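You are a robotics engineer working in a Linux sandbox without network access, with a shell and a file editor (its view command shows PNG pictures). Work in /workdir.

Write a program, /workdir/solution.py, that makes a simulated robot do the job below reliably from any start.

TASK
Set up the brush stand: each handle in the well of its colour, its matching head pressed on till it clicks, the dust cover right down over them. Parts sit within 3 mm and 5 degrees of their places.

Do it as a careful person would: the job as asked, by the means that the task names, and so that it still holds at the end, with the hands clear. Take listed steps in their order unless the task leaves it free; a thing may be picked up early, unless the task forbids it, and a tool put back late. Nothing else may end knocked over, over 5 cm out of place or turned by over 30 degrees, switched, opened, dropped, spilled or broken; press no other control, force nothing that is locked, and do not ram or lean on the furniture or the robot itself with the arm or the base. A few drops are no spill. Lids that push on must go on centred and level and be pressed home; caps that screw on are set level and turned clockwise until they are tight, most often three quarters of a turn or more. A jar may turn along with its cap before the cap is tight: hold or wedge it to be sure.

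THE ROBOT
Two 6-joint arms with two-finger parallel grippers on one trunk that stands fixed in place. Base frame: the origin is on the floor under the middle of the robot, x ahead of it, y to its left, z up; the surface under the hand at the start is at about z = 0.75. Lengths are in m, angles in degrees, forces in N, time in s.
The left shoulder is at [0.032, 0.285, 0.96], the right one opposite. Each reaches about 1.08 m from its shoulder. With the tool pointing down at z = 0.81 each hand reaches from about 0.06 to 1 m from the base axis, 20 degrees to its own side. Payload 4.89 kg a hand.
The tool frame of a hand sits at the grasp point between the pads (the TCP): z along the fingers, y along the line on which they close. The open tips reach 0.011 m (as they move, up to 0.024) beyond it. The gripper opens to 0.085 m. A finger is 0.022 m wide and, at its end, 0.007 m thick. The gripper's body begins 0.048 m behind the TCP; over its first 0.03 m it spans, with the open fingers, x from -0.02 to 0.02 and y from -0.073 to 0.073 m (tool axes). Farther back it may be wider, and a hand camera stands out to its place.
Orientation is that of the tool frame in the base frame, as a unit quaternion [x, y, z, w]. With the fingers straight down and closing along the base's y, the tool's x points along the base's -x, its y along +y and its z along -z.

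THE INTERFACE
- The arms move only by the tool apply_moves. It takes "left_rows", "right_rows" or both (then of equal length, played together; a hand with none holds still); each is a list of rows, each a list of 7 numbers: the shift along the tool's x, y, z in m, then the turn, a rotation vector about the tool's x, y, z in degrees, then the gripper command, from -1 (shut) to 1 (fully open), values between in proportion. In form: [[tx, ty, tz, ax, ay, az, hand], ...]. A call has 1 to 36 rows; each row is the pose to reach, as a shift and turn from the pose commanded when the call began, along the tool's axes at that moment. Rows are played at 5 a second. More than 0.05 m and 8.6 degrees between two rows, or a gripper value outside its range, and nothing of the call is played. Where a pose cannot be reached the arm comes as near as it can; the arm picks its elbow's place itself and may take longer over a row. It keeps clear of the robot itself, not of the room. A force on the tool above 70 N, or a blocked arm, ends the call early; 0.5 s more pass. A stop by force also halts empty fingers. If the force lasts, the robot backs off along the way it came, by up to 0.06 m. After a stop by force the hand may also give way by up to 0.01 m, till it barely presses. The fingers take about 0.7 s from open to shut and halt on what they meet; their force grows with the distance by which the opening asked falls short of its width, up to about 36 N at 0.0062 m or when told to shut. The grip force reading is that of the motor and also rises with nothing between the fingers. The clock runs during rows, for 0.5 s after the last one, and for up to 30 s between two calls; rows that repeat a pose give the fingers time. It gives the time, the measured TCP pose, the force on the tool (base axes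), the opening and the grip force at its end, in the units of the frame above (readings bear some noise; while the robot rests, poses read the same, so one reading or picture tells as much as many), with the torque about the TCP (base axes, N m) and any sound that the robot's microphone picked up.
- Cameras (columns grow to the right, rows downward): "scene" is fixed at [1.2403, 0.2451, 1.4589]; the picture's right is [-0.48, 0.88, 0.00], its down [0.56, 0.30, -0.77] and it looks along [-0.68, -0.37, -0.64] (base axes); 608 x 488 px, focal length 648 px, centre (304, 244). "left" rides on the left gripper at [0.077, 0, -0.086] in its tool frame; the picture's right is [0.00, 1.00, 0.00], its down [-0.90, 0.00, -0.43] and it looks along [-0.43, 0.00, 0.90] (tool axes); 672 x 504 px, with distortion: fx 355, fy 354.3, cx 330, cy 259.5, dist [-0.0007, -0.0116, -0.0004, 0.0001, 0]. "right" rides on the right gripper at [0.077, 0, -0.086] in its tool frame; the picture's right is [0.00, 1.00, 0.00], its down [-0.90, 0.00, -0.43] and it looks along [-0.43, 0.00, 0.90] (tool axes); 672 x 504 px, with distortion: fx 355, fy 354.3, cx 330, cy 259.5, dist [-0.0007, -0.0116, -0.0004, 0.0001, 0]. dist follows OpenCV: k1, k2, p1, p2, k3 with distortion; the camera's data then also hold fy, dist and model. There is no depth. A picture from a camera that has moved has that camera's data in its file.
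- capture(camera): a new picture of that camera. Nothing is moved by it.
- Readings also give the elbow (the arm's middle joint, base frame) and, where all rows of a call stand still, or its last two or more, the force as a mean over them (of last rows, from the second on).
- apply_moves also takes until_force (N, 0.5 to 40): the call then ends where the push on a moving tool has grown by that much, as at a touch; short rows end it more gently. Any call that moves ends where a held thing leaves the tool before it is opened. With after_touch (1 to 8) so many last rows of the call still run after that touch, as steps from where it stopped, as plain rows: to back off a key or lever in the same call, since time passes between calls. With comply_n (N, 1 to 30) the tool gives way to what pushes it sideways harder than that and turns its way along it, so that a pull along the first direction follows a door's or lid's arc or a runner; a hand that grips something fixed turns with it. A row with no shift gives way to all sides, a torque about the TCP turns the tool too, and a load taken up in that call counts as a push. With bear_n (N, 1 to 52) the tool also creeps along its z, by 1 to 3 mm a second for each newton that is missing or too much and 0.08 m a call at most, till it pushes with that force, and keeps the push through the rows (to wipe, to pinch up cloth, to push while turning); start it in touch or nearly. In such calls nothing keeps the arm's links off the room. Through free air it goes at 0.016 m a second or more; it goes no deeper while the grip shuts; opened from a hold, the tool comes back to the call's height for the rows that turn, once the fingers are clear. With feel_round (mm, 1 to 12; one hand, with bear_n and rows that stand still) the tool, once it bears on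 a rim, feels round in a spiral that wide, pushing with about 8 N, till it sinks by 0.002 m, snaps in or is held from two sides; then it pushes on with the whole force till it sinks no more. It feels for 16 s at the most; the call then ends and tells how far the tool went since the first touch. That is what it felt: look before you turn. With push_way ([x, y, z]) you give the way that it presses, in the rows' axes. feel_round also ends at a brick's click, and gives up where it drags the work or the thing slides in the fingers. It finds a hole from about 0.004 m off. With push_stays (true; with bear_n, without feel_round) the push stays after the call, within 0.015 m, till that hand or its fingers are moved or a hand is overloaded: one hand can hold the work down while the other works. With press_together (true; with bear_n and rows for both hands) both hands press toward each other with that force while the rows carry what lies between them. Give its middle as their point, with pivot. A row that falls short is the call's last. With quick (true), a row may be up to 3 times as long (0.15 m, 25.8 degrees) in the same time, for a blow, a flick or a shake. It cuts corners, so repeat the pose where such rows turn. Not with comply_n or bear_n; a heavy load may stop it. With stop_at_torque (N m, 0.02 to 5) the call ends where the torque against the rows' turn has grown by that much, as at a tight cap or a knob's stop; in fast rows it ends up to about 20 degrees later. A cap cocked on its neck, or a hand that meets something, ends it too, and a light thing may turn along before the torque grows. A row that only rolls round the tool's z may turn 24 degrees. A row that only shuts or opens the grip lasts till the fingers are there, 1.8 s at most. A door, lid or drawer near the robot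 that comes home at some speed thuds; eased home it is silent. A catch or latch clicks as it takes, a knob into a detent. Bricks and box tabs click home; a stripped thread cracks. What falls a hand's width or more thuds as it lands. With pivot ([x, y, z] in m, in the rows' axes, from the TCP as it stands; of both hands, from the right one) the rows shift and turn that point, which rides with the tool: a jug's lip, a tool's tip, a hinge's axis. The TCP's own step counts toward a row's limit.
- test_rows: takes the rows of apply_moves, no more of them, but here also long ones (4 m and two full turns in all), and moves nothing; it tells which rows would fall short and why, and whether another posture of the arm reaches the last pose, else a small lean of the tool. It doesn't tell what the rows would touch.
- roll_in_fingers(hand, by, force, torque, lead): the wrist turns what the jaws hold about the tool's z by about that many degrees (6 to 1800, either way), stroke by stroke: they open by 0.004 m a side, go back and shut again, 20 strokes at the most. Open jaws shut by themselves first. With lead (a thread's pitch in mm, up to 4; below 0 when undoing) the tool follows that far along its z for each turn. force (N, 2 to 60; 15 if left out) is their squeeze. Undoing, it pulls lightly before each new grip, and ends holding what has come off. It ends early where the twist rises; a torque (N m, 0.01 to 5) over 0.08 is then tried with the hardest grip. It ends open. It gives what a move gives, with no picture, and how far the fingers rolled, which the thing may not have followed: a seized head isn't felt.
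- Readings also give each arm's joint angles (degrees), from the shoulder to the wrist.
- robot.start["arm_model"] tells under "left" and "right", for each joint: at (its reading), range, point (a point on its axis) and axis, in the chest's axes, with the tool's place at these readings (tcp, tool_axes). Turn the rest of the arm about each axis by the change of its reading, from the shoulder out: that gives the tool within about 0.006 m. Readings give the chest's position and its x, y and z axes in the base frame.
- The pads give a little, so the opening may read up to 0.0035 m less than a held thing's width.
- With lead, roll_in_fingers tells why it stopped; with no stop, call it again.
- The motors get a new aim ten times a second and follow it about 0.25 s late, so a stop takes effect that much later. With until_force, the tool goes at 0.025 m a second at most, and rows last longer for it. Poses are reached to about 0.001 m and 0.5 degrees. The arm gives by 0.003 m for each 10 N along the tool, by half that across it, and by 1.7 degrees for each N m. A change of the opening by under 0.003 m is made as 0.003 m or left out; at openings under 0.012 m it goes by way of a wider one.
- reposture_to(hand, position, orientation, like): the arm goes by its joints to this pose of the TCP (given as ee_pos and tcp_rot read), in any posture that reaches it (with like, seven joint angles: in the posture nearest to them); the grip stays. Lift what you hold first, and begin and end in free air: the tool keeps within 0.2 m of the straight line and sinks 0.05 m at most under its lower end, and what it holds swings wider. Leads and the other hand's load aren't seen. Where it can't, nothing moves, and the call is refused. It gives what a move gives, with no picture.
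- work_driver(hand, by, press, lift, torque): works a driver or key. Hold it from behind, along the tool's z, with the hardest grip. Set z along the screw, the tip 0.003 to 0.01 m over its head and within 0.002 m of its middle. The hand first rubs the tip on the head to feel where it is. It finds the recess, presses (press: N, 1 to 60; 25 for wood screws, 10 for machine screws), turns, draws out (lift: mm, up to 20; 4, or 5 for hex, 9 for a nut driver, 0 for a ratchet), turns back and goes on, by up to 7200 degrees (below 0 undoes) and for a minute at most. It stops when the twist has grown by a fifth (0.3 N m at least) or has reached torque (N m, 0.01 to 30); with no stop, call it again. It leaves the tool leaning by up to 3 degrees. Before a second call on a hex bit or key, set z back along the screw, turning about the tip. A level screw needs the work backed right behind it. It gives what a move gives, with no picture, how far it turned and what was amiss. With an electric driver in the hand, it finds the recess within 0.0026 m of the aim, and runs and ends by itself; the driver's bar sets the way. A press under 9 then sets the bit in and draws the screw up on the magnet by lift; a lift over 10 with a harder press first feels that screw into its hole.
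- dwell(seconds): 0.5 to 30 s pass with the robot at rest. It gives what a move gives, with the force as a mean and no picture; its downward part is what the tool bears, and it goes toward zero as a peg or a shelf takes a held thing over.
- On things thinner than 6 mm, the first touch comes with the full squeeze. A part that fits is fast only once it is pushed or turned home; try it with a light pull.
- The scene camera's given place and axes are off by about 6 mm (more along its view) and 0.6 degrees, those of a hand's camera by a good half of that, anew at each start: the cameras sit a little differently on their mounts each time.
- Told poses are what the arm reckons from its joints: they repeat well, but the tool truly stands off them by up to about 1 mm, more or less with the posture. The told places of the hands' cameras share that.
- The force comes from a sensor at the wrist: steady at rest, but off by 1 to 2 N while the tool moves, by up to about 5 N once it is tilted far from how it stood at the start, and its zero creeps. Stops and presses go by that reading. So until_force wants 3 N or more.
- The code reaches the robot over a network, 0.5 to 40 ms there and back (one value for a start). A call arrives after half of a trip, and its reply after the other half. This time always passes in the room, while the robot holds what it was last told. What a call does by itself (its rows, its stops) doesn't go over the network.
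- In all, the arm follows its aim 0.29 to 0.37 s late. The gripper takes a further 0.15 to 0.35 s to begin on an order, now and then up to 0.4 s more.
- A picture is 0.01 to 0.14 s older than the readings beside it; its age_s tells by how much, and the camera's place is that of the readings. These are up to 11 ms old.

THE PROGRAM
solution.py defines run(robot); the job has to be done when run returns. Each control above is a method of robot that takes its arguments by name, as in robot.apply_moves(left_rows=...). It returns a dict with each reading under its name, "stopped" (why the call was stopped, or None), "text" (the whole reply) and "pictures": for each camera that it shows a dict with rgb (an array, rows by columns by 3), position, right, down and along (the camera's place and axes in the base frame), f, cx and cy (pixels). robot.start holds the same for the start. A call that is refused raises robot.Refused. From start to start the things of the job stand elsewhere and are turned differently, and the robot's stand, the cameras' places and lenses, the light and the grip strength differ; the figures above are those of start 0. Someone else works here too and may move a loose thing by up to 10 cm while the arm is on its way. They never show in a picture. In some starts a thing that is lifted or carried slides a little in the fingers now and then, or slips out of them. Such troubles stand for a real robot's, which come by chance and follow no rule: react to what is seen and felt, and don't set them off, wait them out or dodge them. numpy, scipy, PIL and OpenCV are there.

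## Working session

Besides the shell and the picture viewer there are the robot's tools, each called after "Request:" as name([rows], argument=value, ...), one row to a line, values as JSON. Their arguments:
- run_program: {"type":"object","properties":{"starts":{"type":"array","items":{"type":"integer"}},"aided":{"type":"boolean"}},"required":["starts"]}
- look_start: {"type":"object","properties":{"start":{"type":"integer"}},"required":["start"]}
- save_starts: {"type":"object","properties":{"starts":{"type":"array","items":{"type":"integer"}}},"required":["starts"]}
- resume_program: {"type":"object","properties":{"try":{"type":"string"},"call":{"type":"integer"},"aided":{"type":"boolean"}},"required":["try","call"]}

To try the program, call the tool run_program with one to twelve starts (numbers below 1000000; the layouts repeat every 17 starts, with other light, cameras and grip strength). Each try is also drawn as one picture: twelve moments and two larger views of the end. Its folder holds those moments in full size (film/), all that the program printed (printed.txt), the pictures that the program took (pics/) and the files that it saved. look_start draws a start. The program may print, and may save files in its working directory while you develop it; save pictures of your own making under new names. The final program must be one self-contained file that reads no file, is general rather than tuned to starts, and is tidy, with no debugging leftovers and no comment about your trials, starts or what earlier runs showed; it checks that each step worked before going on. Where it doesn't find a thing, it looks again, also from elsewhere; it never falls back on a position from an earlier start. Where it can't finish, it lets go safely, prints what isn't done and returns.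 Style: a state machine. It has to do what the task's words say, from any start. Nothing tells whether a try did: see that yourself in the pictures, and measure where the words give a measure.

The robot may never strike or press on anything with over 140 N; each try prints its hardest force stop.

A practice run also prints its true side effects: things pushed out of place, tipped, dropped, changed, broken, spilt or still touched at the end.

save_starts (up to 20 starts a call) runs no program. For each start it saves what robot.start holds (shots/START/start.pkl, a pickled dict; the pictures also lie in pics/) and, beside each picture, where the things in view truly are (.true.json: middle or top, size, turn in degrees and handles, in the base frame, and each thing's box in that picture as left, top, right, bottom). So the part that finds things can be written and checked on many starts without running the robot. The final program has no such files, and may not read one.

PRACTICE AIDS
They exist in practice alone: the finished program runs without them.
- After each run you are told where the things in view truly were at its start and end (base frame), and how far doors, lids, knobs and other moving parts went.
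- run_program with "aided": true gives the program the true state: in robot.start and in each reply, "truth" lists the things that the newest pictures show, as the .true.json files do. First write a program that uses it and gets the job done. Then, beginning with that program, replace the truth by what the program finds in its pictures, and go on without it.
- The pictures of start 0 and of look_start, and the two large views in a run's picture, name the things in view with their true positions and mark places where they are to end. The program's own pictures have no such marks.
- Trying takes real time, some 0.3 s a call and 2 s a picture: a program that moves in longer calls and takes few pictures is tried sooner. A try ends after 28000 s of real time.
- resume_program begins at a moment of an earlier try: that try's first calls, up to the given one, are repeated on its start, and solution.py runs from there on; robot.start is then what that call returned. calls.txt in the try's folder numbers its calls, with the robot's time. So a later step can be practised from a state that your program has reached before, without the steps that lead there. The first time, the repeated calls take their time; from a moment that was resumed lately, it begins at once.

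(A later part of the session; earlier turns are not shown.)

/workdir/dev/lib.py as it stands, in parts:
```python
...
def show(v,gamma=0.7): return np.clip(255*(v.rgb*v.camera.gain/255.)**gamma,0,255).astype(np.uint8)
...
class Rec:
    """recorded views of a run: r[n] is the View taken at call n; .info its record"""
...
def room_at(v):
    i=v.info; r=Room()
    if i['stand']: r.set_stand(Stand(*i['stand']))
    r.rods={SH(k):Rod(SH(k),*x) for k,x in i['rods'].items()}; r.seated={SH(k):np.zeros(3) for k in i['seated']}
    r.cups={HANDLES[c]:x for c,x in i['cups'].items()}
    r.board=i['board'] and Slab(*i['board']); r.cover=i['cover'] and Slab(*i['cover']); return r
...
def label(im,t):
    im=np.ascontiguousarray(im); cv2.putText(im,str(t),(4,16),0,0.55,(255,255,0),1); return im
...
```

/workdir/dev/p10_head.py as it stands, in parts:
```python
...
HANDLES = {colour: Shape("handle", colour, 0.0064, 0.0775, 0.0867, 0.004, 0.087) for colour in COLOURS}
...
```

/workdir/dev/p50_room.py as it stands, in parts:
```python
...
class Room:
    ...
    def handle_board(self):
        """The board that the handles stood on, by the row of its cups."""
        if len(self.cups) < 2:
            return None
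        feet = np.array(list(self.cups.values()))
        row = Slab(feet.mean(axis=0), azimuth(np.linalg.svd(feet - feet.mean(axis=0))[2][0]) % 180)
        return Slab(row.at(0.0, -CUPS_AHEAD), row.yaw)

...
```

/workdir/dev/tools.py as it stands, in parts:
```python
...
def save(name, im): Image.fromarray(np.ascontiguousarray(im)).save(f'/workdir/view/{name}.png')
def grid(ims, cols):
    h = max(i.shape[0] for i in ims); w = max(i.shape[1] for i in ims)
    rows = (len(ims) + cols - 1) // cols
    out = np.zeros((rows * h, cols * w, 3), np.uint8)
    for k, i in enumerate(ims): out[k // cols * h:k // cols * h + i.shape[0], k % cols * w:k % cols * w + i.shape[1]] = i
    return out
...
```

```bash
cd /workdir/dev; cat p80_job.py
```

```text
# ---------------------------------------------------------------- the job

STAGES = {"handle": list(HANDLES.values()), "head": list(HEADS.values()), "cover": [KNOB]}
PARTS = [shape for stage in STAGES.values() for shape in stage]
STANDING_HEIGHT = {"handle": 0.10, "head": 0.07, "cover": 0.19}
SURVEY_SPOTS = [(-0.07, 0.27), (-0.09, -0.25), (-0.1, -0.42), (-0.12, 0.0), (-0.07, 0.45), (0.0, -0.2), (0.0, 0.15),
                (0.07, -0.06), (0.07, 0.06)]
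LEEWAY = 0.04
MOST_STEPS, MOST_SETBACKS, MOST_SETBACKS_WITH_A_PART = 260, 28, 10

# How a part goes in: from how high over its seat, with what play, and how far down it is when it has found the way;
# the doubt in the aim (ahead, aside, at the ends of a turned cover); the force, the step and the number of tries.
Fit = namedtuple("Fit", "entry play sunk doubt force step tries")
FITS = {"handle": Fit(WELL_DEPTH, 0.0013, 0.005, (0.0013, 0.0008, 0.0), 12.0, 0.002, 18),
        "head": Fit(0.0095, 0.0013, 0.0013, (0.0012, 0.0008, 0.0), 6.0, 0.001, 14),
        "cover": Fit(WELL_DEPTH, 0.0011, 0.006, (0.0009, 0.0007, 0.0005), 4.0, 0.002, 16)}


class Search:
    """Where the way into a seat may be: offsets from the aim, whose odds each miss lowers."""

    def __init__(self, fit):
        self.play = fit.play
        self.spots = np.random.default_rng(0).standard_t(3, (2500, 3)) * fit.doubt
        self.odds = np.ones(len(self.spots))
        self.offset = np.zeros(3)

    def fits(self, offsets):
        ahead, aside, turned = np.moveaxis(np.abs(offsets[..., None, :] - self.spots), -1, 0)
        return 1 - ramp(np.hypot(ahead + turned, aside), 0.6 * self.play, 1.3 * self.play)

    def miss(self, offset):
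        self.odds *= 1 - 0.95 * self.fits(offset)
        self.offset = self.spots[np.argmax(self.fits(self.spots[:500]) @ self.odds)]


class Job:
    """The state machine. Each state is a method that does one step, checks it and returns the next state."""

    def __init__(self, robot):
        self.robot = robot
        self.room = Room()
        self.arms = [Arm(robot, hand, self.room) for hand in MIRROR]
        self.part = None
        self.views = []
        self.failed_grasps = []
        self.hints = []
        self.inspected_for = "handle"
        self.stand_refound = False
        self.setbacks = Counter()

    def run(self):
        state = self.overview
        for _ in range(MOST_STEPS):
            try:
                state = state()
            except (Trouble, self.robot.Refused) as trouble:
                print(f"Setback: {trouble}")
                self.setbacks[self.part] += 1
                state = self.recover
            if state is None:
                return
            if self.setbacks[self.part] > MOST_SETBACKS_WITH_A_PART or self.setbacks.total() > MOST_SETBACKS:
                break
        self.give_up()

    def use(self, arm):
        """Give one arm the room to work in."""
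        for other in self.arms:
            if other is not arm:
                other.park()
        self.arm = arm

    def use_arm_near(self, point):
        right, left = self.arms
        self.use(left if point[1] > (0.25 if self.arm is right else -0.05) else right)

    def viewing_yaw(self, point):
        """From which side to look at a point: after each setback, from another."""
        return self.arm.natural_yaw(point) / 2 + (0, 15, -15, 35, -35)[self.setbacks[self.part] % 5]

    def stage(self):
        """The kind of part whose turn it is."""
        return next((shape.kind for shape in PARTS if shape not in self.room.seated), "done")

    def missing(self):
        return [shape for shape in PARTS if self.room.place_of(shape) is None]

    def waiting(self):
        """The parts whose turn it is and whose places are known."""
        return [shape for shape in STAGES.get(self.stage(), [])
                if shape not in self.room.seated and shape not in self.missing()]

    def notice(self, views, shape):
        """Look for a part in the pictures and note its place; tells whether it was seen."""
        room = self.room
        if shape == KNOB:
            cover = find_cover(views, room.table_z + BOARD_FLOOR + COVER_HEIGHT + KNOB_HEIGHT, room.cover)
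            room.cover = cover or room.cover
            return bool(cover)
        rod = search_rod(views, shape, room)
        if rod is None and shape.kind == "head" == self.stage():
            rod = find_on_spigot(views, room.seat(shape))
        if rod is None:
            return False
        exact = measure_rod(views, rod, room.table_z)
        room.rods[shape] = rod = exact or rod
        if shape.kind == "handle" and rod.upright and abs(rod.base[2] - room.table_z - BOARD_FLOOR) < 0.003:
            room.cups[shape] = rod.base
        return bool(exact)

    def notice_board(self, views):
        room = self.room
        room.board = (room.board and fit_board(views, room.board)) or find_board(views, room.table_z) or room.board

    def look_at_cover(self, top, distance):
        """Look for the cover where its knob's top is thought to be; tells whether it was seen."""
        yaw = self.viewing_yaw(top)
        self.views = self.arm.look(top - 0.011 * UP, [(yaw + 30, 15, distance), (yaw - 30, 28, distance)], KNOB)
        return self.notice(self.views, KNOB)

    def check_hold(self, view, height_felt=False):
        """See how the load sits in the fingers; tells whether its place in them had to be corrected."""
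        load = self.arm.load
        if self.part.kind == "head" and swing_in_fingers(view, load.rod.carried(view.position, view.rotation)) > 28:
            raise Trouble(f"the {self.part} has swung round in the fingers")
        return self.part == KNOB and follow_held_cover(view, load, height_felt)

    def lift(self, least):
        """Raise the load by the least height, and right out of the stand if it is in it."""
        arm, room, shape = self.arm, self.room, self.part
        rod = arm.load.rod.carried(arm.aim, arm.aim_rotation)
        way = rod.axis if rod.upright else UP
        if room.near_stand(rod):
            clear = room.seat(shape).base[2] + HOVER[shape.kind] + arm.load.loose * shape.length
            least = max(least, clear - rod.base[2])
        arm.move(arm.aim + least * way / way[2], step=0.008)

    def lose(self, shape, place):
        """Forget where a part was, and look for it near the place first."""
        self.hints.insert(0, np.array([*place[:2], self.room.table_z + 0.02]))
        self.room.rods.pop(shape, None)
        self.room.seated.pop(shape, None)
        if shape == KNOB:
            self.room.cover = None

    def doubt_neighbours(self, rod):
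        """Forget those of a part's neighbours that the pictures do not show."""
        for neighbour in self.room.neighbours(rod):
            if agreement(self.views, neighbour) < 0.3 or not self.room.could_hold(neighbour):
                self.lose(neighbour.shape, neighbour.base)

    # ------------------------------------------------------------ states: looking

    def overview(self):
        """From high up, find the stand and the cover, which is the tallest thing to keep clear of."""
        room = self.room
        room.unseen_height = STANDING_HEIGHT["cover"]
        for x, arm in itertools.product((0.83, 0.93, 0.72), self.arms):
            self.use(arm)
            views, stand = [], None
            for y in (-0.08, 0.1, -0.25, 0.28):
                views += arm.look(np.array([x, y, TABLE_Z + 0.1]) * MIRROR[arm.hand], [(0, 15, 0.35)])
                if views and not stand and (stand := spot_stand(views[-1], TABLE_Z + STAND_HEIGHT)):
                    room.set_stand(stand)
                    for view in views:
                        view.maps.clear()
                if stand and any(self.notice([view], KNOB) for view in reversed(views)):
                    room.unseen_height = STANDING_HEIGHT["handle"]
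                    return self.calibrate
        raise Trouble("the stand and the cover are not in sight")

    def calibrate(self):
        """Learn how each hand's camera is mounted, from the stand's rings; then measure the cover anew."""
        room = self.room
        for arm in self.arms:
            if arm.calibrated:
                continue
            self.use(arm)
            yaw = self.viewing_yaw(room.stand.centre)
            wishes = [(yaw + 55, 15, 0.19), (yaw, -15, 0.19), (yaw - 50, 15, 0.19), (yaw - 10, 50, 0.19),
                      (yaw + 20, 35, 0.19)]
            seen = [(view, stand) for view in arm.look(room.stand.centre + 0.05 * UP, wishes)
                    if (stand := spot_stand(view, room.stand.centre[2]))]
            sightings = [(view, ring_centres(view, stand)) for view, stand in seen]
            known = any(other.calibrated for other in self.arms)
            stand = None
            if sum(len(centres) >= 3 for _, centres in sightings) >= 3:
                stand = calibrate(arm.camera, sightings, room.stand, 0.0016 if known else 0.2)
            if not stand or any(sighted.colours != stand.colours for _, sighted in seen):
                raise Trouble(f"the {arm.hand} camera's pictures of the stand do not agree")
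            room.set_stand(stand)
            arm.calibrated = True
        self.use_arm_near(room.cover.centre)
        if not self.look_at_cover(room.cover.centre, 0.25):
            self.lose(KNOB, room.cover.centre)
        return self.survey

    def survey(self):
        """Look over the table for the missing parts. One that is hidden may show once others are out of the way."""
        room = self.room
        for spot in self.hints[:2] + [room.stand.centre + [x, y, -0.02] for x, y in SURVEY_SPOTS]:
            if not self.missing():
                break
            room.unseen_height = max(STANDING_HEIGHT[shape.kind] for shape in self.missing())
            self.use_arm_near(spot)
            if not room.cover and self.look_at_cover(spot + COVER_HEIGHT * UP, 0.3):
                room.unseen_height = STANDING_HEIGHT["handle"]
            rods = [shape for shape in self.missing() if shape != KNOB]
            if rods:
                yaw = self.viewing_yaw(spot)
                views = self.arm.look(spot, [(yaw + 30, 35, 0.28), (yaw, 5, 0.28), (yaw - 30, 35, 0.28)])
                for shape in rods:
                    self.notice(views, shape)
                if not room.board:
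                    self.notice_board(views)
        self.hints = self.hints if self.missing() else []
        if not self.missing() or (room.cover and self.waiting()):
            room.unseen_height = 0.0
            return self.choose
        if any(room.cover_hinders(hint, 0.2) for hint in self.hints):
            return self.make_room
        self.setbacks[self.part] += 1
        raise Trouble("not in sight: " + ", ".join(map(str, self.missing())))

    def choose(self):
        """Pick the next part and the arm for it. Each stage begins with an inspection of what is done."""
        room = self.room
        for shape in filter(room.is_home, self.waiting()):
            room.set_seated(shape)
        waiting = self.waiting()
        if room.cover_in_the_way():
            waiting = [KNOB]
        elif self.inspected_for != self.stage():
            return self.inspect
        elif not waiting:
            return self.finish if self.stage() == "done" else self.survey
        if self.stage() == "handle":
            waiting.sort(key=lambda shape: np.linalg.norm(room.place_of(shape).base - room.stand.centre))
        best = (np.inf, waiting[self.setbacks.total() % len(waiting)], None)
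        for (order, shape), arm in itertools.product(enumerate(waiting), self.arms):
            cost = 0.6 * order + 0.6 * self.setbacks[shape] + 0.4 * (arm is not self.arm)
            if cost < best[0] and (grasp := plan_grasp(arm.hand, room, room.place_of(shape), self.failed_grasps)):
                best = min(best, (cost + grasp.cost, shape, arm), key=lambda option: option[0])
        _, self.part, arm = best
        rod = room.place_of(self.part)
        awkward = arm is None or (self.setbacks[self.part] > 3 and not rod.upright)
        if awkward and self.part != KNOB and room.cover_hinders(rod.at(rod.shape.length / 2), 0.1):
            return self.make_room
        if arm is None and not room.leeway:
            room.leeway = LEEWAY
            return self.choose
        self.use(arm or min(self.arms, key=lambda arm: plan_rolling(arm.hand, room, rod)[0]))
        return self.locate

    def make_room(self):
        """The cover hides a part or keeps the hand from it: see that there is bare table to set it aside on."""
        room, place = self.room, self.room.cover_aside()
        along, across = np.meshgrid(np.linspace(-0.11, 0.11, 111), np.linspace(-0.04, 0.04, 41))
        ground = place.at(along, across, -COVER_HEIGHT - KNOB_HEIGHT)
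        self.use_arm_near(place.centre)
        views = self.arm.look(ground.mean(axis=(0, 1)), [(self.viewing_yaw(place.centre), 5, 0.35)])
        if not any(looks_bare(view, ground) for view in views):
            raise Trouble("there is no free place for the cover")
        room.cover_wanted_aside, room.unseen_height = True, 0.0
        return self.choose

    def locate(self):
        """Look closely at the part and at what lies around it."""
        room, arm, shape = self.room, self.arm, self.part
        rod = room.place_of(shape)
        if shape == KNOB:
            seen = self.look_at_cover(room.cover.centre, 0.23)
        else:
            target = rod.at(shape.body_end * (0.75 if shape.kind == "handle" else 0.5))
            yaw = self.viewing_yaw(target)
            wishes = ([(yaw + 35, 40, 0.19), (yaw - 35, 40, 0.19)] if rod.upright else
                      [(yaw + 50, 20, 0.17), (yaw, -10, 0.17), (yaw - 50, 20, 0.17)])
            self.views = arm.look(target, wishes, shape)
            seen = self.notice(self.views, shape)
        if not seen:
            self.lose(shape, rod.base)
            raise Trouble(f"the {shape} is not where it was seen")
        for neighbour in room.neighbours(rod):
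            self.notice(self.views, neighbour.shape)
        if not rod.upright:
            self.notice_board(self.views)
        if np.linalg.norm(room.place_of(shape).base - rod.base) > 0.03 or room.is_home(shape):
            return self.choose
        return self.take

    def inspect(self):
        """Check that the stand, and every part that was put in place, stands there."""
        room, arm = self.room, self.arm
        if KNOB in room.seated:
            del room.seated[KNOB]
            if not self.look_at_cover(room.cover.centre, 0.23):
                self.lose(KNOB, room.stand.centre)
                raise Trouble("the cover is not on the stand")
            room.set_stand(fit_stand(self.views, room.stand) or room.stand)
            if not room.is_home(KNOB):
                raise Trouble("the cover is not right down")
            room.set_seated(KNOB)
        else:
            yaw = self.viewing_yaw(room.stand.centre)
            wishes = [(yaw + 30, 40, 0.21), (yaw, 28, 0.23), (yaw - 30, 40, 0.21)]
            views = arm.look(room.stand.centre + 0.035 * UP, wishes)
            stand = fit_stand(views, room.stand)
            if not stand:
                return self.refind_stand
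            room.set_stand(stand)
            for shape in room.topmost():
                seat = room.seat(shape)
                rod = measure_rod(views, seat, room.table_z)
                error = rod.at(shape.body_end) - seat.at(shape.body_end) if rod else None
                if rod is None or np.linalg.norm(error) > 0.003:
                    self.lose(shape, seat.base)
                    raise Trouble(f"the {shape} is not in its place")
                if shape.kind == "handle":
                    room.seated[shape] = room.seated[shape] + 0.5 * error * [1, 1, 0]
        self.inspected_for = self.stage()
        return self.choose

    def refind_stand(self):
        """The stand has been moved: find it again."""
        room, arm = self.room, self.arm
        yaw = self.viewing_yaw(room.stand.centre)
        for wishes in ([(yaw, -10, 0.3), (yaw + 30, 5, 0.3)], [(yaw - 30, 15, 0.35), (yaw, 28, 0.35)]):
            views = arm.look(room.stand.centre, wishes)
            for view in views:
                stand = find_stand(view, room.stand.centre[2], 4)
                if stand and stand.colours == room.stand.colours and (stand := fit_stand(views, stand)):
                    room.set_stand(stand)
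                    self.stand_refound = True
                    return self.carry if arm.load else self.choose
        raise Trouble("the stand is not in sight")

    # ------------------------------------------------------------ states: handling

    def take(self):
        """Close the fingers on the part and lift it."""
        room, arm, shape = self.room, self.arm, self.part
        rod = room.place_of(shape)
        grasp = plan_grasp(arm.hand, room, rod, self.failed_grasps)
        if grasp is None:
            return self.roll_out
        self.failed_grasps.append(grasp)
        back = -APPROACH * grasp.rotation[:, 2]
        arm.travel(grasp.position + back, grasp.rotation, grasp.opening)
        view = arm.view()
        if has_left(view, rod, room.things(shape)):
            raise Trouble(f"the {shape} has been moved")
        self.notice(self.views + [view], shape)
        s = (grasp.position - rod.base) @ rod.axis - 0.01
        shift, rod = room.place_of(shape).at(s) - rod.at(s), room.place_of(shape)
        if np.linalg.norm(shift) > 0.004:
            raise Trouble(f"the {shape} is not where it seemed to be")
        if arm.touch(grasp.position + shift, 5.0, 0.005):
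            if np.linalg.norm(arm.position - grasp.position - shift) > 0.003:
                raise Trouble(f"the fingers met something on their way to the {shape}")
            arm.move(arm.aim + 0.0007 * UP)
        arm.set_opening(0.0)
        if not -0.0045 < arm.width - grasp.width < 0.0035:
            raise Trouble(f"the fingers closed to {arm.width * 1000:.1f} mm, which is not the {shape}")
        arm.load = load_of(rod, room, arm.position, arm.rotation, arm.width)
        room.pick_up(shape)
        self.failed_grasps.pop()
        if shape.kind == "head" and sits_on(rod, room.seat(shape)):
            return self.press_on
        arm.load.loose = shape.tuft_radius > 0.01 and not grasp.final
        self.lift(LIFT[shape.kind])
        self.stand_refound = False
        return self.carry if grasp.final else self.lay_down

    def roll_out(self):
        """Roll a part that the fingers do not fit around away from what it lies against."""
        arm, rod = self.arm, self.room.place_of(self.part)
        cost, position, rotation, stroke = plan_rolling(arm.hand, self.room, rod)
        if rod.upright or not np.isfinite(cost):
            self.doubt_neighbours(rod)
            raise Trouble(f"the {arm.hand} hand has no way to take the {self.part}")
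        self.setbacks[self.part] += 1
        arm.travel(position + 0.02 * UP, rotation, 0.0)
        if not arm.touch(position - 0.007 * UP, 4.0, 0.001):
            raise Trouble(f"the fingertips did not meet the {self.part}")
        arm.move(arm.aim - 0.0015 * UP)
        arm.move(arm.aim + stroke, step=0.002)
        arm.move(arm.aim + 0.004 * UP, step=0.001)
        arm.move(arm.aim + 0.03 * UP)
        rod.base = rod.base + ROLL * unit(stroke * [1, 1, 0])
        return self.locate

    def carry(self):
        """Bring the part over its seat, and see that the stand is still there."""
        room, arm, shape = self.room, self.arm, self.part
        cost, seat, side = plan_placing(arm.hand, room, arm.load)
        if not np.isfinite(cost):
            return self.lay_down
        arm.travel(*carrying_poses(arm.load, seat.base + HOVER[shape.kind] * UP, UP, side))
        view = arm.view()
        self.check_hold(view)
        stand = fit_stand([view], room.stand)
        if not stand:
            return self.put_in if self.stand_refound or shape == KNOB else self.refind_stand
        moved = np.linalg.norm(stand.wells() - room.stand.wells(), axis=1).max()
        steepness = unit(view.eye - stand.centre)[2]
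        if moved * steepness > 0.0013 or (shape.kind == "handle" and steepness > 0.5):
            room.set_stand(stand)
        return self.carry if moved > 0.004 and moved * steepness > 0.0013 else self.put_in

    def put_in(self):
        """Lower the part, feeling for the way in, and press it home."""
        room, arm, shape = self.room, self.arm, self.part
        load, fit, seat = arm.load, FITS[shape.kind], room.seat(shape)
        yaw = azimuth(arm.aim_rotation @ load.side)
        yaw += wrap(room.stand.yaw - yaw, 180) * (shape == KNOB)
        ways, half_length = heading(yaw + np.array([-90.0, 0.0])), COVER_SIZE[0] / 2
        search = Search(fit)
        for _ in range(fit.tries):
            side = heading(yaw + np.degrees(search.offset[2] / half_length))
            position, rotation = carrying_poses(load, seat.base + search.offset[:2] @ ways, UP, side)
            arm.move(np.array([*position[:2], arm.aim[2]]), rotation)
            arm.snaps = 0
            if not arm.touch(position - 0.009 * UP, fit.force, fit.step):
                raise Trouble(f"the {shape} finds no seat")
            over_rim = (arm.position - position)[2] - fit.entry
            if over_rim < -fit.sunk and self.press_home(position):
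                room.set_seated(shape)
                return self.let_go
            if over_rim > 0.014:
                raise Trouble(f"the {shape} meets something over its seat")
            if over_rim > 0.0018:
                load.slide_down(over_rim)
                search = Search(fit)
            else:
                turned = np.radians(wrap(azimuth(arm.rotation @ load.side) - yaw)) * half_length * (shape == KNOB)
                search.miss(np.array([*ways @ (arm.position + arm.rotation @ load.foot() - seat.base), turned]))
            arm.move(np.array([*arm.aim[:2], position[2] + fit.entry + max(over_rim, 0) + 0.006]))
            if self.check_hold(arm.view(), height_felt=True):
                search = Search(fit)
        raise Trouble(f"the {shape} does not go in")

    def press_home(self, aim):
        """Push a part that has found its way in; tells whether it is home."""
        arm = self.arm
        if self.part.kind == "head":
            for force in (22.0, 32.0):
                if not arm.snaps:
                    arm.touch(aim - 0.02 * UP, force, 0.001)
            return arm.snaps > 0
        if (arm.position - aim)[2] > 0.003:
            arm.touch(aim - 0.009 * UP, 14.0, 0.002)
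        return self.part.kind == "handle" or (arm.position - aim)[2] < 0.015

    def press_on(self):
        """Set straight and press home a head that sits loosely or askew on its handle; then have it inspected."""
        arm, seat = self.arm, self.room.seat(self.part)
        height = arm.load.rod.carried(arm.aim, arm.aim_rotation).base[2] - seat.base[2]
        side = heading(azimuth(arm.aim_rotation @ arm.load.side))
        position, rotation = carrying_poses(arm.load, seat.base, UP, side)
        arm.move(position + height * UP, rotation, step=0.002)
        arm.snaps = 0
        self.press_home(position)
        self.room.set_seated(self.part)
        self.inspected_for = None
        return self.let_go

    def lay_down(self):
        """Put the part down where it is easy to take again."""
        arm = self.arm
        self.setbacks[self.part] += 1
        cost, place, side = plan_laying(arm.hand, self.room, arm.load)
        if not np.isfinite(cost):
            raise Trouble(f"no free spot for the {self.part}")
        position, rotation = carrying_poses(arm.load, place.base, place.axis, side)
        arm.travel(position + 0.04 * UP, rotation)
        if arm.touch(position - 0.006 * UP, 4.0, 0.002):
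            arm.move(arm.aim + 0.0005 * UP)
        return self.let_go

    def let_go(self):
        """Open the fingers and draw them back."""
        arm = self.arm
        self.room.put_down(arm.load, arm.position, arm.rotation)
        width, arm.load, self.room.leeway = arm.load.width, None, 0.0
        arm.set_opening(width + 2 * FINGER_GAP + 0.001)
        arm.move(arm.aim - APPROACH * arm.aim_rotation[:, 2], step=0.01)
        return self.choose

    # ------------------------------------------------------------ states: trouble and the end

    def recover(self):
        """Get the hand into a known state, then go on with whatever is next."""
        arm = self.arm
        if arm.load:
            self.inspected_for = None
            if arm.holds():
                arm.load.loose = self.part.kind == "head" and self.room.over_stand(arm.position)
                self.lift(0.02)
                return self.lay_down
            self.lose(self.part, arm.position)
            arm.load = None
        if arm.opening == 0:
            arm.set_opening(arm.width + 2 * FINGER_GAP)
        if clearance(self.room.solids(), *arm.balls(arm.aim, arm.aim_rotation)) < 0.015:
            arm.move(arm.aim - 0.03 * arm.aim_rotation[:, 2], step=0.01)
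        if not all(other.calibrated for other in self.arms):
            return self.overview
        return self.survey

    def give_up(self):
        """Put down what is held, clear the hands and say what is left."""
        try:
            if self.arm.load and self.arm.holds():
                self.lay_down()
                self.let_go()
            for arm in self.arms:
                arm.park()
        except (Trouble, self.robot.Refused) as trouble:
            print(f"Could not clear the hands: {trouble}")
        left = [str(shape) for shape in PARTS if shape not in self.room.seated]
        print("Not in place: " + ", ".join(left) if left else "All is in place, but not checked.")

    def finish(self):
        for arm in self.arms:
            arm.park()
        print("The brush stand is set up.")


def run(robot):
    Job(robot).run()
```

```bash
cd /workdir; cat runs/034_start5021/log.txt | cut -c1-200 | head -90; cat dev/lib.py
```

```text
[0] t=0 overview  r
    stand ('blue', 'yellow', 'purple', 'teal', 'pink') err [-10.9   8.    7. ] -0.2
    saw dust cover err [-12.4   5.    6.3] tilt 0/0 yaw 90.4/91.0
[5] t=8 calibrate  r
    stand change [10.8 -7.4 -6.6] 0.29 err [-0.1  0.6  0.4] 0.1
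    stand change [ 0.5 -0.5 -0. ] -0.08 err [0.4 0.1 0.3] 0.0
    cpu 9
    cam right [-8.9 -6.1  8.8] [0.2, -0.16, -0.24]
    cam left [-2.4  1.2  4.5] [0.31, -0.1, 0.33]
[30] t=52 survey  l
[43] t=76 locate purple handle r
    saw purple handle err [-1.   0.4  1.2] tilt 0/0
[47] t=84 take purple handle r
    saw purple handle err [-1.   0.4  1.2] tilt 0/0
    [52] TRUE in hand: tool [-0.  -0.8  1.6] world [ 1.1 -0.7 -1.2] tilt 0 (thought 0)
[53] t=94 carry purple handle r
    stand change [-0.5  0.7  0. ] 0.13 err [-0.1  0.8  0.3] 0.2
[55] t=97 put_in purple handle r
    [57] touch 12.0: stop off seat [ 0.3 -0.4  0.2] F [-2.4  0.3  3. ] w 12.8
[59] t=110 locate pink handle r
    saw pink handle err [-0.3  0.6  1.3] tilt 0/0
[63] t=116 take pink handle r
    saw pink handle err [-0.3  0.5  1.2] tilt 0/0
    [68] TRUE in hand: tool [ 0.6 -0.3  1.1] world [ 0.3 -0.3 -1.2] tilt 0 (thought 0)
[69] t=125 carry pink handle r
[71] t=128 put_in pink handle r
    [73] touch 12.0: stop off seat [0.1 0.8 0.4] F [-3.   0.9  3.4] w 12.8
[75] t=140 locate yellow handle r
    saw yellow handle err [-0.9  0.5  1.3] tilt 0/0
[79] t=146 take yellow handle r
    saw yellow handle err [-0.9  0.6  1.2] tilt 0/0
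    [84] TRUE in hand: tool [-0.  -1.5  0.4] world [ 0.8 -1.3 -0.2] tilt 0 (thought 0)
[85] t=155 carry yellow handle r
    [86] stopped in row 10 (right hand): the held thing left the tool; the comm []
    [86] TRUE in hand: tool [ 38.9  44.9 102.7] world [  38.    50.8 -100.3] tilt 90 (thought 0)
    [86] !! Trouble: the yellow handle slipped out of the fingers
[86] t=158 recover yellow handle r
[87] t=160 survey yellow handle r
    saw yellow handle err [-0.9  0.5 -0.1] tilt 90/90 az 1
[93] t=167 inspect yellow handle r
[99] t=175 locate blue handle r
    saw blue handle err [-0.4  0.5  1.2] tilt 0/0
[103] t=182 take blue handle r
    saw blue handle err [-0.4  0.6  1.1] tilt 0/0
    [108] TRUE in hand: tool [ 0.1 -1.1  0. ] world [ 0.7 -0.9 -0.1] tilt 0 (thought 0)
[109] t=192 carry blue handle r
[111] t=198 put_in blue handle r
    [113] touch 12.0: stop off seat [0.5 0.  0.2] F [-3.1  0.3  2.3] w 12.8
[116] t=215 locate teal handle l
    saw teal handle err [0.1 0.3 1. ] tilt 0/0
[120] t=221 take teal handle l
    saw teal handle err [0.1 0.2 1. ] tilt 0/0
    [125] TRUE in hand: tool [ 0.8 -0.5  0.7] world [-0.1 -0.5 -1. ] tilt 0 (thought 0)
[126] t=231 carry teal handle l
[128] t=236 put_in teal handle l
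    [130] touch 12.0: stop off seat [ 0.2 -0.1  0.2] F [ 0.5 -0.7  0.5] w 12.8
[132] t=248 make_room yellow handle l
[134] t=253 locate dust cover l
    saw dust cover err [ 0.3 -0.5 -0.7] tilt 0/0 yaw 90.7/91.0
[138] t=259 take dust cover l
    saw dust cover err [ 0.2 -0.4 -0.7] tilt 0/0 yaw 90.7/91.0
    [143] TRUE in hand: tool [-0.1  0.5 -0.7] world [-0.2  0.5  0.7] tilt 0 (thought 0) yaw 0.3
[144] t=271 lay_down dust cover l
    [146] touch 4.0: stop off seat [-54.7 523.2 -13. ] F [-0.7 -1.1 -2. ] w 24.0
[150] t=290 locate yellow handle r
    saw yellow handle err [-0.8  1.  -0.1] tilt 90/90 az 1
[156] t=299 take yellow handle r
[156] t=299 roll_out yellow handle r
    [156] !! Trouble: the right hand has no way to take the yellow handle
[156] t=299 recover yellow handle r
[156] t=299 survey yellow handle r
[156] t=299 locate yellow handle r
    saw yellow handle err [-0.6  0.9 -0.1] tilt 90/90 az 1
[162] t=307 take yellow handle r
[162] t=307 roll_out yellow handle r
    [162] !! Trouble: the right hand has no way to take the yellow handle
[162] t=307 recover yellow handle r
[162] t=307 survey yellow handle r
[162] t=307 locate yellow handle r
    saw yellow handle err [-0.9  0.9 -0.1] tilt 90/90 az 1
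[168] t=315 take yellow handle r
[168] t=315 roll_out yellow handle r
    [168] !! Trouble: the right hand has no way to take the yellow handle
[168] t=315 recover yellow handle r
[168] t=315 survey yellow handle r
[168] t=315 locate yellow handle r
    saw yellow handle err [-0.9  0.8 -0.1] tilt 90/90 az 1
[174] t=324 take yellow handle r
[174] t=324 roll_out yellow handle r
    [174] !! Trouble: the right hand has no way to take the yellow handle
import sys, glob, pickle, time
from tools import load, save, grid, zoom
import numpy as np
np.set_printoptions(suppress=True, linewidth=200, precision=2)
for f in sorted(glob.glob('/workdir/dev/p[0-9][0-9]_*.py')): exec(compile(open(f).read(), f, 'exec'), globals())
def views(run, hand):
    out={}; cam=None
    for f in sorted(glob.glob(f'/workdir/runs/{run}/shot*_{hand}_*.pkl')):
        o=pickle.load(open(f,'rb')); p=o['pictures'][hand]; P=np.array(o[hand+'_ee_pos']); R=Rot.from_quat(o[hand+'_tcp_rot']).as_matrix()
        cam=cam or Camera(p,P,R); out[o['tag']]=View(p,cam,P,R,o[hand+'_gripper_width'])
    return out
def truth(run):
    by={}
    for t in pickle.load(open(f'/workdir/runs/{run}/truth.pkl','rb')): by.setdefault(t['name'],[]).append(t)
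    return by
NAMES=dict(pink='powder',teal='blusher',purple='contour',yellow='blending',blue='shader')
def calibrated(run,hand):
    V=views(run,hand); S=[]; 
    for t,v in V.items():
        if 'stand' not in t: continue
        if not S:
            s=find_stand(v,.792,3)
            if s: balance_white(v,s)
        s=find_stand(v,.792,5)
        s=s and fit_stand([v],s,True)
        if s is None: continue
        if S and s.colours!=st.colours: s=Stand(s.centre,s.yaw+180,s.colours[::-1])
        st=s; S.append((v,ring_centres(v,s)))
    st=calibrate(v.camera,S,st,.1)
    for v in V.values(): v.place_camera()
    return V,st
def show(v,gamma=0.7): return np.clip(255*(v.rgb*v.camera.gain/255.)**gamma,0,255).astype(np.uint8)
from PIL import Image
def SH(k): return KNOB if k[0]=='cover' else (HANDLES if k[0]=='handle' else HEADS)[k[1]]
class Rec:
    """recorded views of a run: r[n] is the View taken at call n; .info its record"""
    def __init__(s,run):
        s.dir=glob.glob(f'/workdir/runs/{run}*')[0]; s.rec=pickle.load(open(s.dir+'/rec.pkl','rb')); s.cams={}
        for h,d in s.rec['cameras'].items():
            c=Camera.__new__(Camera); vars(c).update(d); s.cams[h]=c
        s.files=[f for f in sorted(glob.glob(s.dir+'/pics/*.png'),key=lambda f:int(f.split('/')[-1].split('_')[0])) if not f.split('/')[-1].startswith('000')]
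        s.info={v['n']:v for v in s.rec['views']}; s.index={v['n']:k for k,v in enumerate(s.rec['views'])}; s.calls={c['n']:c for c in s.rec['calls']}
    def __getitem__(s,n):
        i=s.info[n]; f=s.files[s.index[n]]; assert i['hand'] in f
        v=View(dict(rgb=np.array(Image.open(f).convert('RGB')),f=i['focal'][0],fy=i['focal'][1],cx=i['centre'][0],cy=i['centre'][1],dist=i['dist']),s.cams[i['hand']],i['position'],i['rotation'],i['opening'])
        v.info=i; v.n=n; return v
    def of(s,state,kind=None): return [n for n,i in s.info.items() if i['state']==state and (kind is None or (i['part'] and i['part'][0]==kind))]
    def between(s,a,b): return [s[n] for n in s.info if a<=n<=b]
def room_at(v):
    i=v.info; r=Room()
    if i['stand']: r.set_stand(Stand(*i['stand']))
    r.rods={SH(k):Rod(SH(k),*x) for k,x in i['rods'].items()}; r.seated={SH(k):np.zeros(3) for k in i['seated']}
    r.cups={HANDLES[c]:x for c,x in i['cups'].items()}
    r.board=i['board'] and Slab(*i['board']); r.cover=i['cover'] and Slab(*i['cover']); return r
def load_at(v):
    b,a,s,w=v.info['load']; return Load(Rod(SH(v.info['part']),b,a),s,w)
def label(im,t):
    im=np.ascontiguousarray(im); cv2.putText(im,str(t),(4,16),0,0.55,(255,255,0),1); return im
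def mark(im,v,pts,col=(0,255,0)):
    im=np.ascontiguousarray(im)
    for p in v.project(np.array(pts)).reshape(-1,2): cv2.circle(im,(int(round(p[0])),int(round(p[1]))),1,col,-1)
    return im
def half(im,k=.5): return cv2.resize(im,None,fx=k,fy=k,interpolation=cv2.INTER_AREA)
def key_of(sh): return 'dust cover' if sh==KNOB else 'handle#'+sh.colour if sh.kind=='handle' else NAMES[sh.colour]+' brush head'
def groups(r,states):
    out=[];last=None
    for n,i in r.info.items():
        if i['state'] in states:
            if last and n-last[0]<=3 and last[1]==(i['state'],i['part']) and len(out[-1])<3: out[-1].append(n)
            else: out.append([n])
            last=(n,(i['state'],i['part']))
    return out
import json
class Raw:
    """views of a final-build run, rebuilt from its picture files; r[n] by picture number. Cameras calibrated anew."""
    def __init__(s,run):
        s.dir=glob.glob(f'/workdir/runs/{run}*')[0]; s.files={}; s.cams={}
        for f in sorted(glob.glob(s.dir+'/pics/*.png'),key=lambda f:int(f.split('/')[-1].split('_')[0])):
            n,h=f.split('/')[-1][:-4].split('_')[:2]
            if int(n) and h in MIRROR: s.files[int(n)]=(h,f)
        l=np.radians(CAMERA_LEAN); s.stand=None
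        for h in MIRROR:
            c=Camera.__new__(Camera); j=json.load(open(f'{s.dir}/pics/000_{h}.json')); R=tool_rotation(0,0)
            c.told_axes=R.T@np.array([j['right'],j['down'],j['along']]).T; c.told_place=CAMERA_PLACE.copy(); c.correction=np.zeros(6); c.gain=np.ones(3,np.float32); s.cams[h]=c
        for h in MIRROR:
            ns=[n for n,(hh,_) in s.files.items() if hh==h][:9]; S=[]
            for n in ns:
                v=s[n]; st=spot_stand(v,.792)
                if st and np.linalg.norm(v.eye-st.centre)<.33: S.append((v,ring_centres(v,st))); last=st
            if len(S)>2: s.stand=calibrate(s.cams[h],S,s.stand or last,.0016 if s.stand else .2) or s.stand
    def __getitem__(s,n):
        h,f=s.files[n]; j=json.load(open(f[:-4]+'.json')); c=s.cams[h]
        R=Rot.from_matrix(np.array([j['right'],j['down'],j['along']]).T@c.told_axes.T).as_matrix()
        v=View(dict(j,rgb=np.array(Image.open(f).convert('RGB'))),c,np.array(j['position'])-R@c.told_place,R,.03); v.n=n; return v
    def between(s,a,b): return [s[n] for n in s.files if a<=n<=b]
```

```bash
cd /workdir/dev; cat > t_5021.py <<'E'
from lib import *
r=Rec('034_start5021'); ns=[n for n in r.info if 150<=n<=162]; print(ns)
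ims=[]
for n in ns[:3]:
    v=r[n]; ims.append(label(show(v),n))
v=r[ns[-1]]; room=room_at(v); rod=room.rods[HANDLES['yellow']]
print(room.stand, room.board, room.handle_board(), room.cover, rod, room.cups)
for k,x in room.rods.items(): print(k,x.base,x.axis)
save(grid(ims,2))
E
python3 t_5021.py
```

```text
[152, 154, 156, 158, 160, 162]
Stand(centre=array([0.89, 0.02, 0.79]), yaw=np.float64(92.20066601378403), up=array([0., 0., 1.]), colours=('blue', 'yellow', 'purple', 'teal', 'pink')) Slab(centre=array([ 0.8 , -0.23,  0.76]), yaw=np.float64(90.91428887655499), up=array([0., 0., 1.])) Slab(centre=array([0.84, 0.26, 0.76]), yaw=90.39598309261427, up=array([0., 0., 1.])) Slab(centre=array([0.84, 0.54, 0.92]), yaw=90.07561306707375, up=array([0., 0., 1.])) Rod(shape=Shape(kind='handle', colour='yellow', radius=0.0064, body_end=0.0775, gold_end=0.0867, gold_radius=0.004, length=0.087, tuft_radius=0.0), base=array([0.82, 0.14, 0.76]), axis=array([1.  , 0.02, 0.  ])) {Shape(kind='handle', colour='blue', radius=0.0064, body_end=0.0775, gold_end=0.0867, gold_radius=0.004, length=0.087, tuft_radius=0.0): array([0.79, 0.31, 0.76]), Shape(kind='handle', colour='yellow', radius=0.0064, body_end=0.0775, gold_end=0.0867, gold_radius=0.004, length=0.087, tuft_radius=0.0): array([0.79, 0.26, 0.76]), Shape(kind='handle', colour='purple', radius=0.0064, body_end=0.0775, gold_end=0.0867, gold_radius=0.004, length=0.087, tuft_radius=0.0): array([0.79, 0.18, 0.76]), Shape(kind='handle', colour='teal', radius=0.0064, body_end=0.0775, gold_end=0.0867, gold_radius=0.004, length=0.087, tuft_radius=0.0): array([0.79, 0.35, 0.76]), Shape(kind='handle', colour='pink', radius=0.0064, body_end=0.0775, gold_end=0.0867, gold_radius=0.004, length=0.087, tuft_radius=0.0): array([0.79, 0.22, 0.76])}
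blue head [ 0.78 -0.25  0.77] [ 0.07 -0.99 -0.12]
yellow head [ 0.75 -0.17  0.76] [-0.06  1.    0.02]
purple head [ 0.8  -0.23  0.76] [-0. -0.  1.]
teal head [ 0.8  -0.31  0.76] [ 0. -0.  1.]
pink head [ 0.8  -0.19  0.76] [-0. -0.  1.]
yellow handle [0.82 0.14 0.76] [1.   0.02 0.  ]Traceback (most recent call last):
  File "/workdir/dev/t_5021.py", line 9, in <module>
    save(grid(ims,2))
    ~~~~^^^^^^^^^^^^^
TypeError: save() missing 1 required positional argument: 'im'
```

View /workdir/view/a.png

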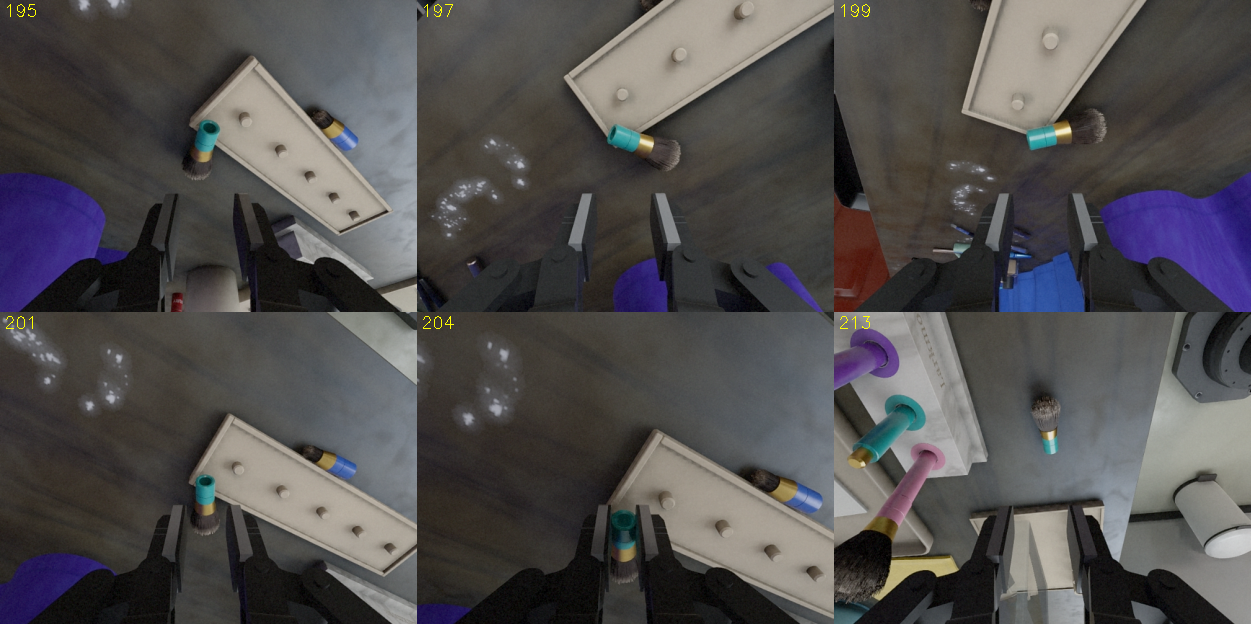

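```bash
cd /workdir/dev; cat tools.py | head -30; sed -i 's/save(grid(ims,2))/save("a.png",grid(ims,2))/' t_5021.py; python3 t_5021.py | tail -1
```

```text
import pickle, glob, numpy as np, cv2
from PIL import Image
def load(run, pat):
    f = sorted(glob.glob(f'/workdir/runs/{run}*/shot_*{pat}.pkl'))[0]
    o = pickle.load(open(f, 'rb')); return o, o['pictures'][o['cam']]
def save(name, im): Image.fromarray(np.ascontiguousarray(im)).save(f'/workdir/view/{name}.png')
def grid(ims, cols):
    h = max(i.shape[0] for i in ims); w = max(i.shape[1] for i in ims)
    rows = (len(ims) + cols - 1) // cols
    out = np.zeros((rows * h, cols * w, 3), np.uint8)
    for k, i in enumerate(ims): out[k // cols * h:k // cols * h + i.shape[0], k % cols * w:k % cols * w + i.shape[1]] = i
    return out
def zoom(im, x0, y0, x1, y1, k=3):
    return cv2.resize(im[y0:y1, x0:x1], None, fx=k, fy=k, interpolation=cv2.INTER_CUBIC)
def proj(pic, P):
    P = np.asarray(P, float); d = P - pic['position']
    z = d @ pic['along']; x = d @ pic['right'] / z; y = d @ pic['down'] / z
    k1, k2, p1, p2, k3 = pic.get('dist', np.zeros(5)); r2 = x * x + y * y; s = 1 + r2 * (k1 + r2 * (k2 + r2 * k3))
    xd = x * s + 2 * p1 * x * y + p2 * (r2 + 2 * x * x); yd = y * s + p1 * (r2 + 2 * y * y) + 2 * p2 * x * y
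    return np.stack([pic['f'] * xd + pic['cx'], pic.get('fy', pic['f']) * yd + pic['cy']], -1)
def ray(pic, uv):
    uv = np.asarray(uv, float).reshape(-1, 1, 2)
    K = np.array([[pic['f'], 0, pic['cx']], [0, pic.get('fy', pic['f']), pic['cy']], [0, 0, 1]])
    n = cv2.undistortPoints(uv, K, np.array(pic.get('dist', np.zeros(5)), float)).reshape(-1, 2)
    d = n[:, :1] * pic['right'] + n[:, 1:] * pic['down'] + pic['along']
    return d / np.linalg.norm(d, axis=1, keepdims=True)
def on_plane(pic, uv, p0, n):
    d = ray(pic, uv); t = (np.asarray(p0) - pic['position']) @ n / (d @ n)
    return pic['position'] + d * t[:, None]
from scipy.spatial.transform import Rotation as Rot
yellow handle [0.82 0.14 0.76] [1.   0.02 0.  ]
```

```bash
cd /workdir/dev; sed -i 's/save("a.png"/save("a"/' t_5021.py; python3 t_5021.py | tail -1
```

```text
yellow handle [0.82 0.14 0.76] [1.   0.02 0.  ]
```

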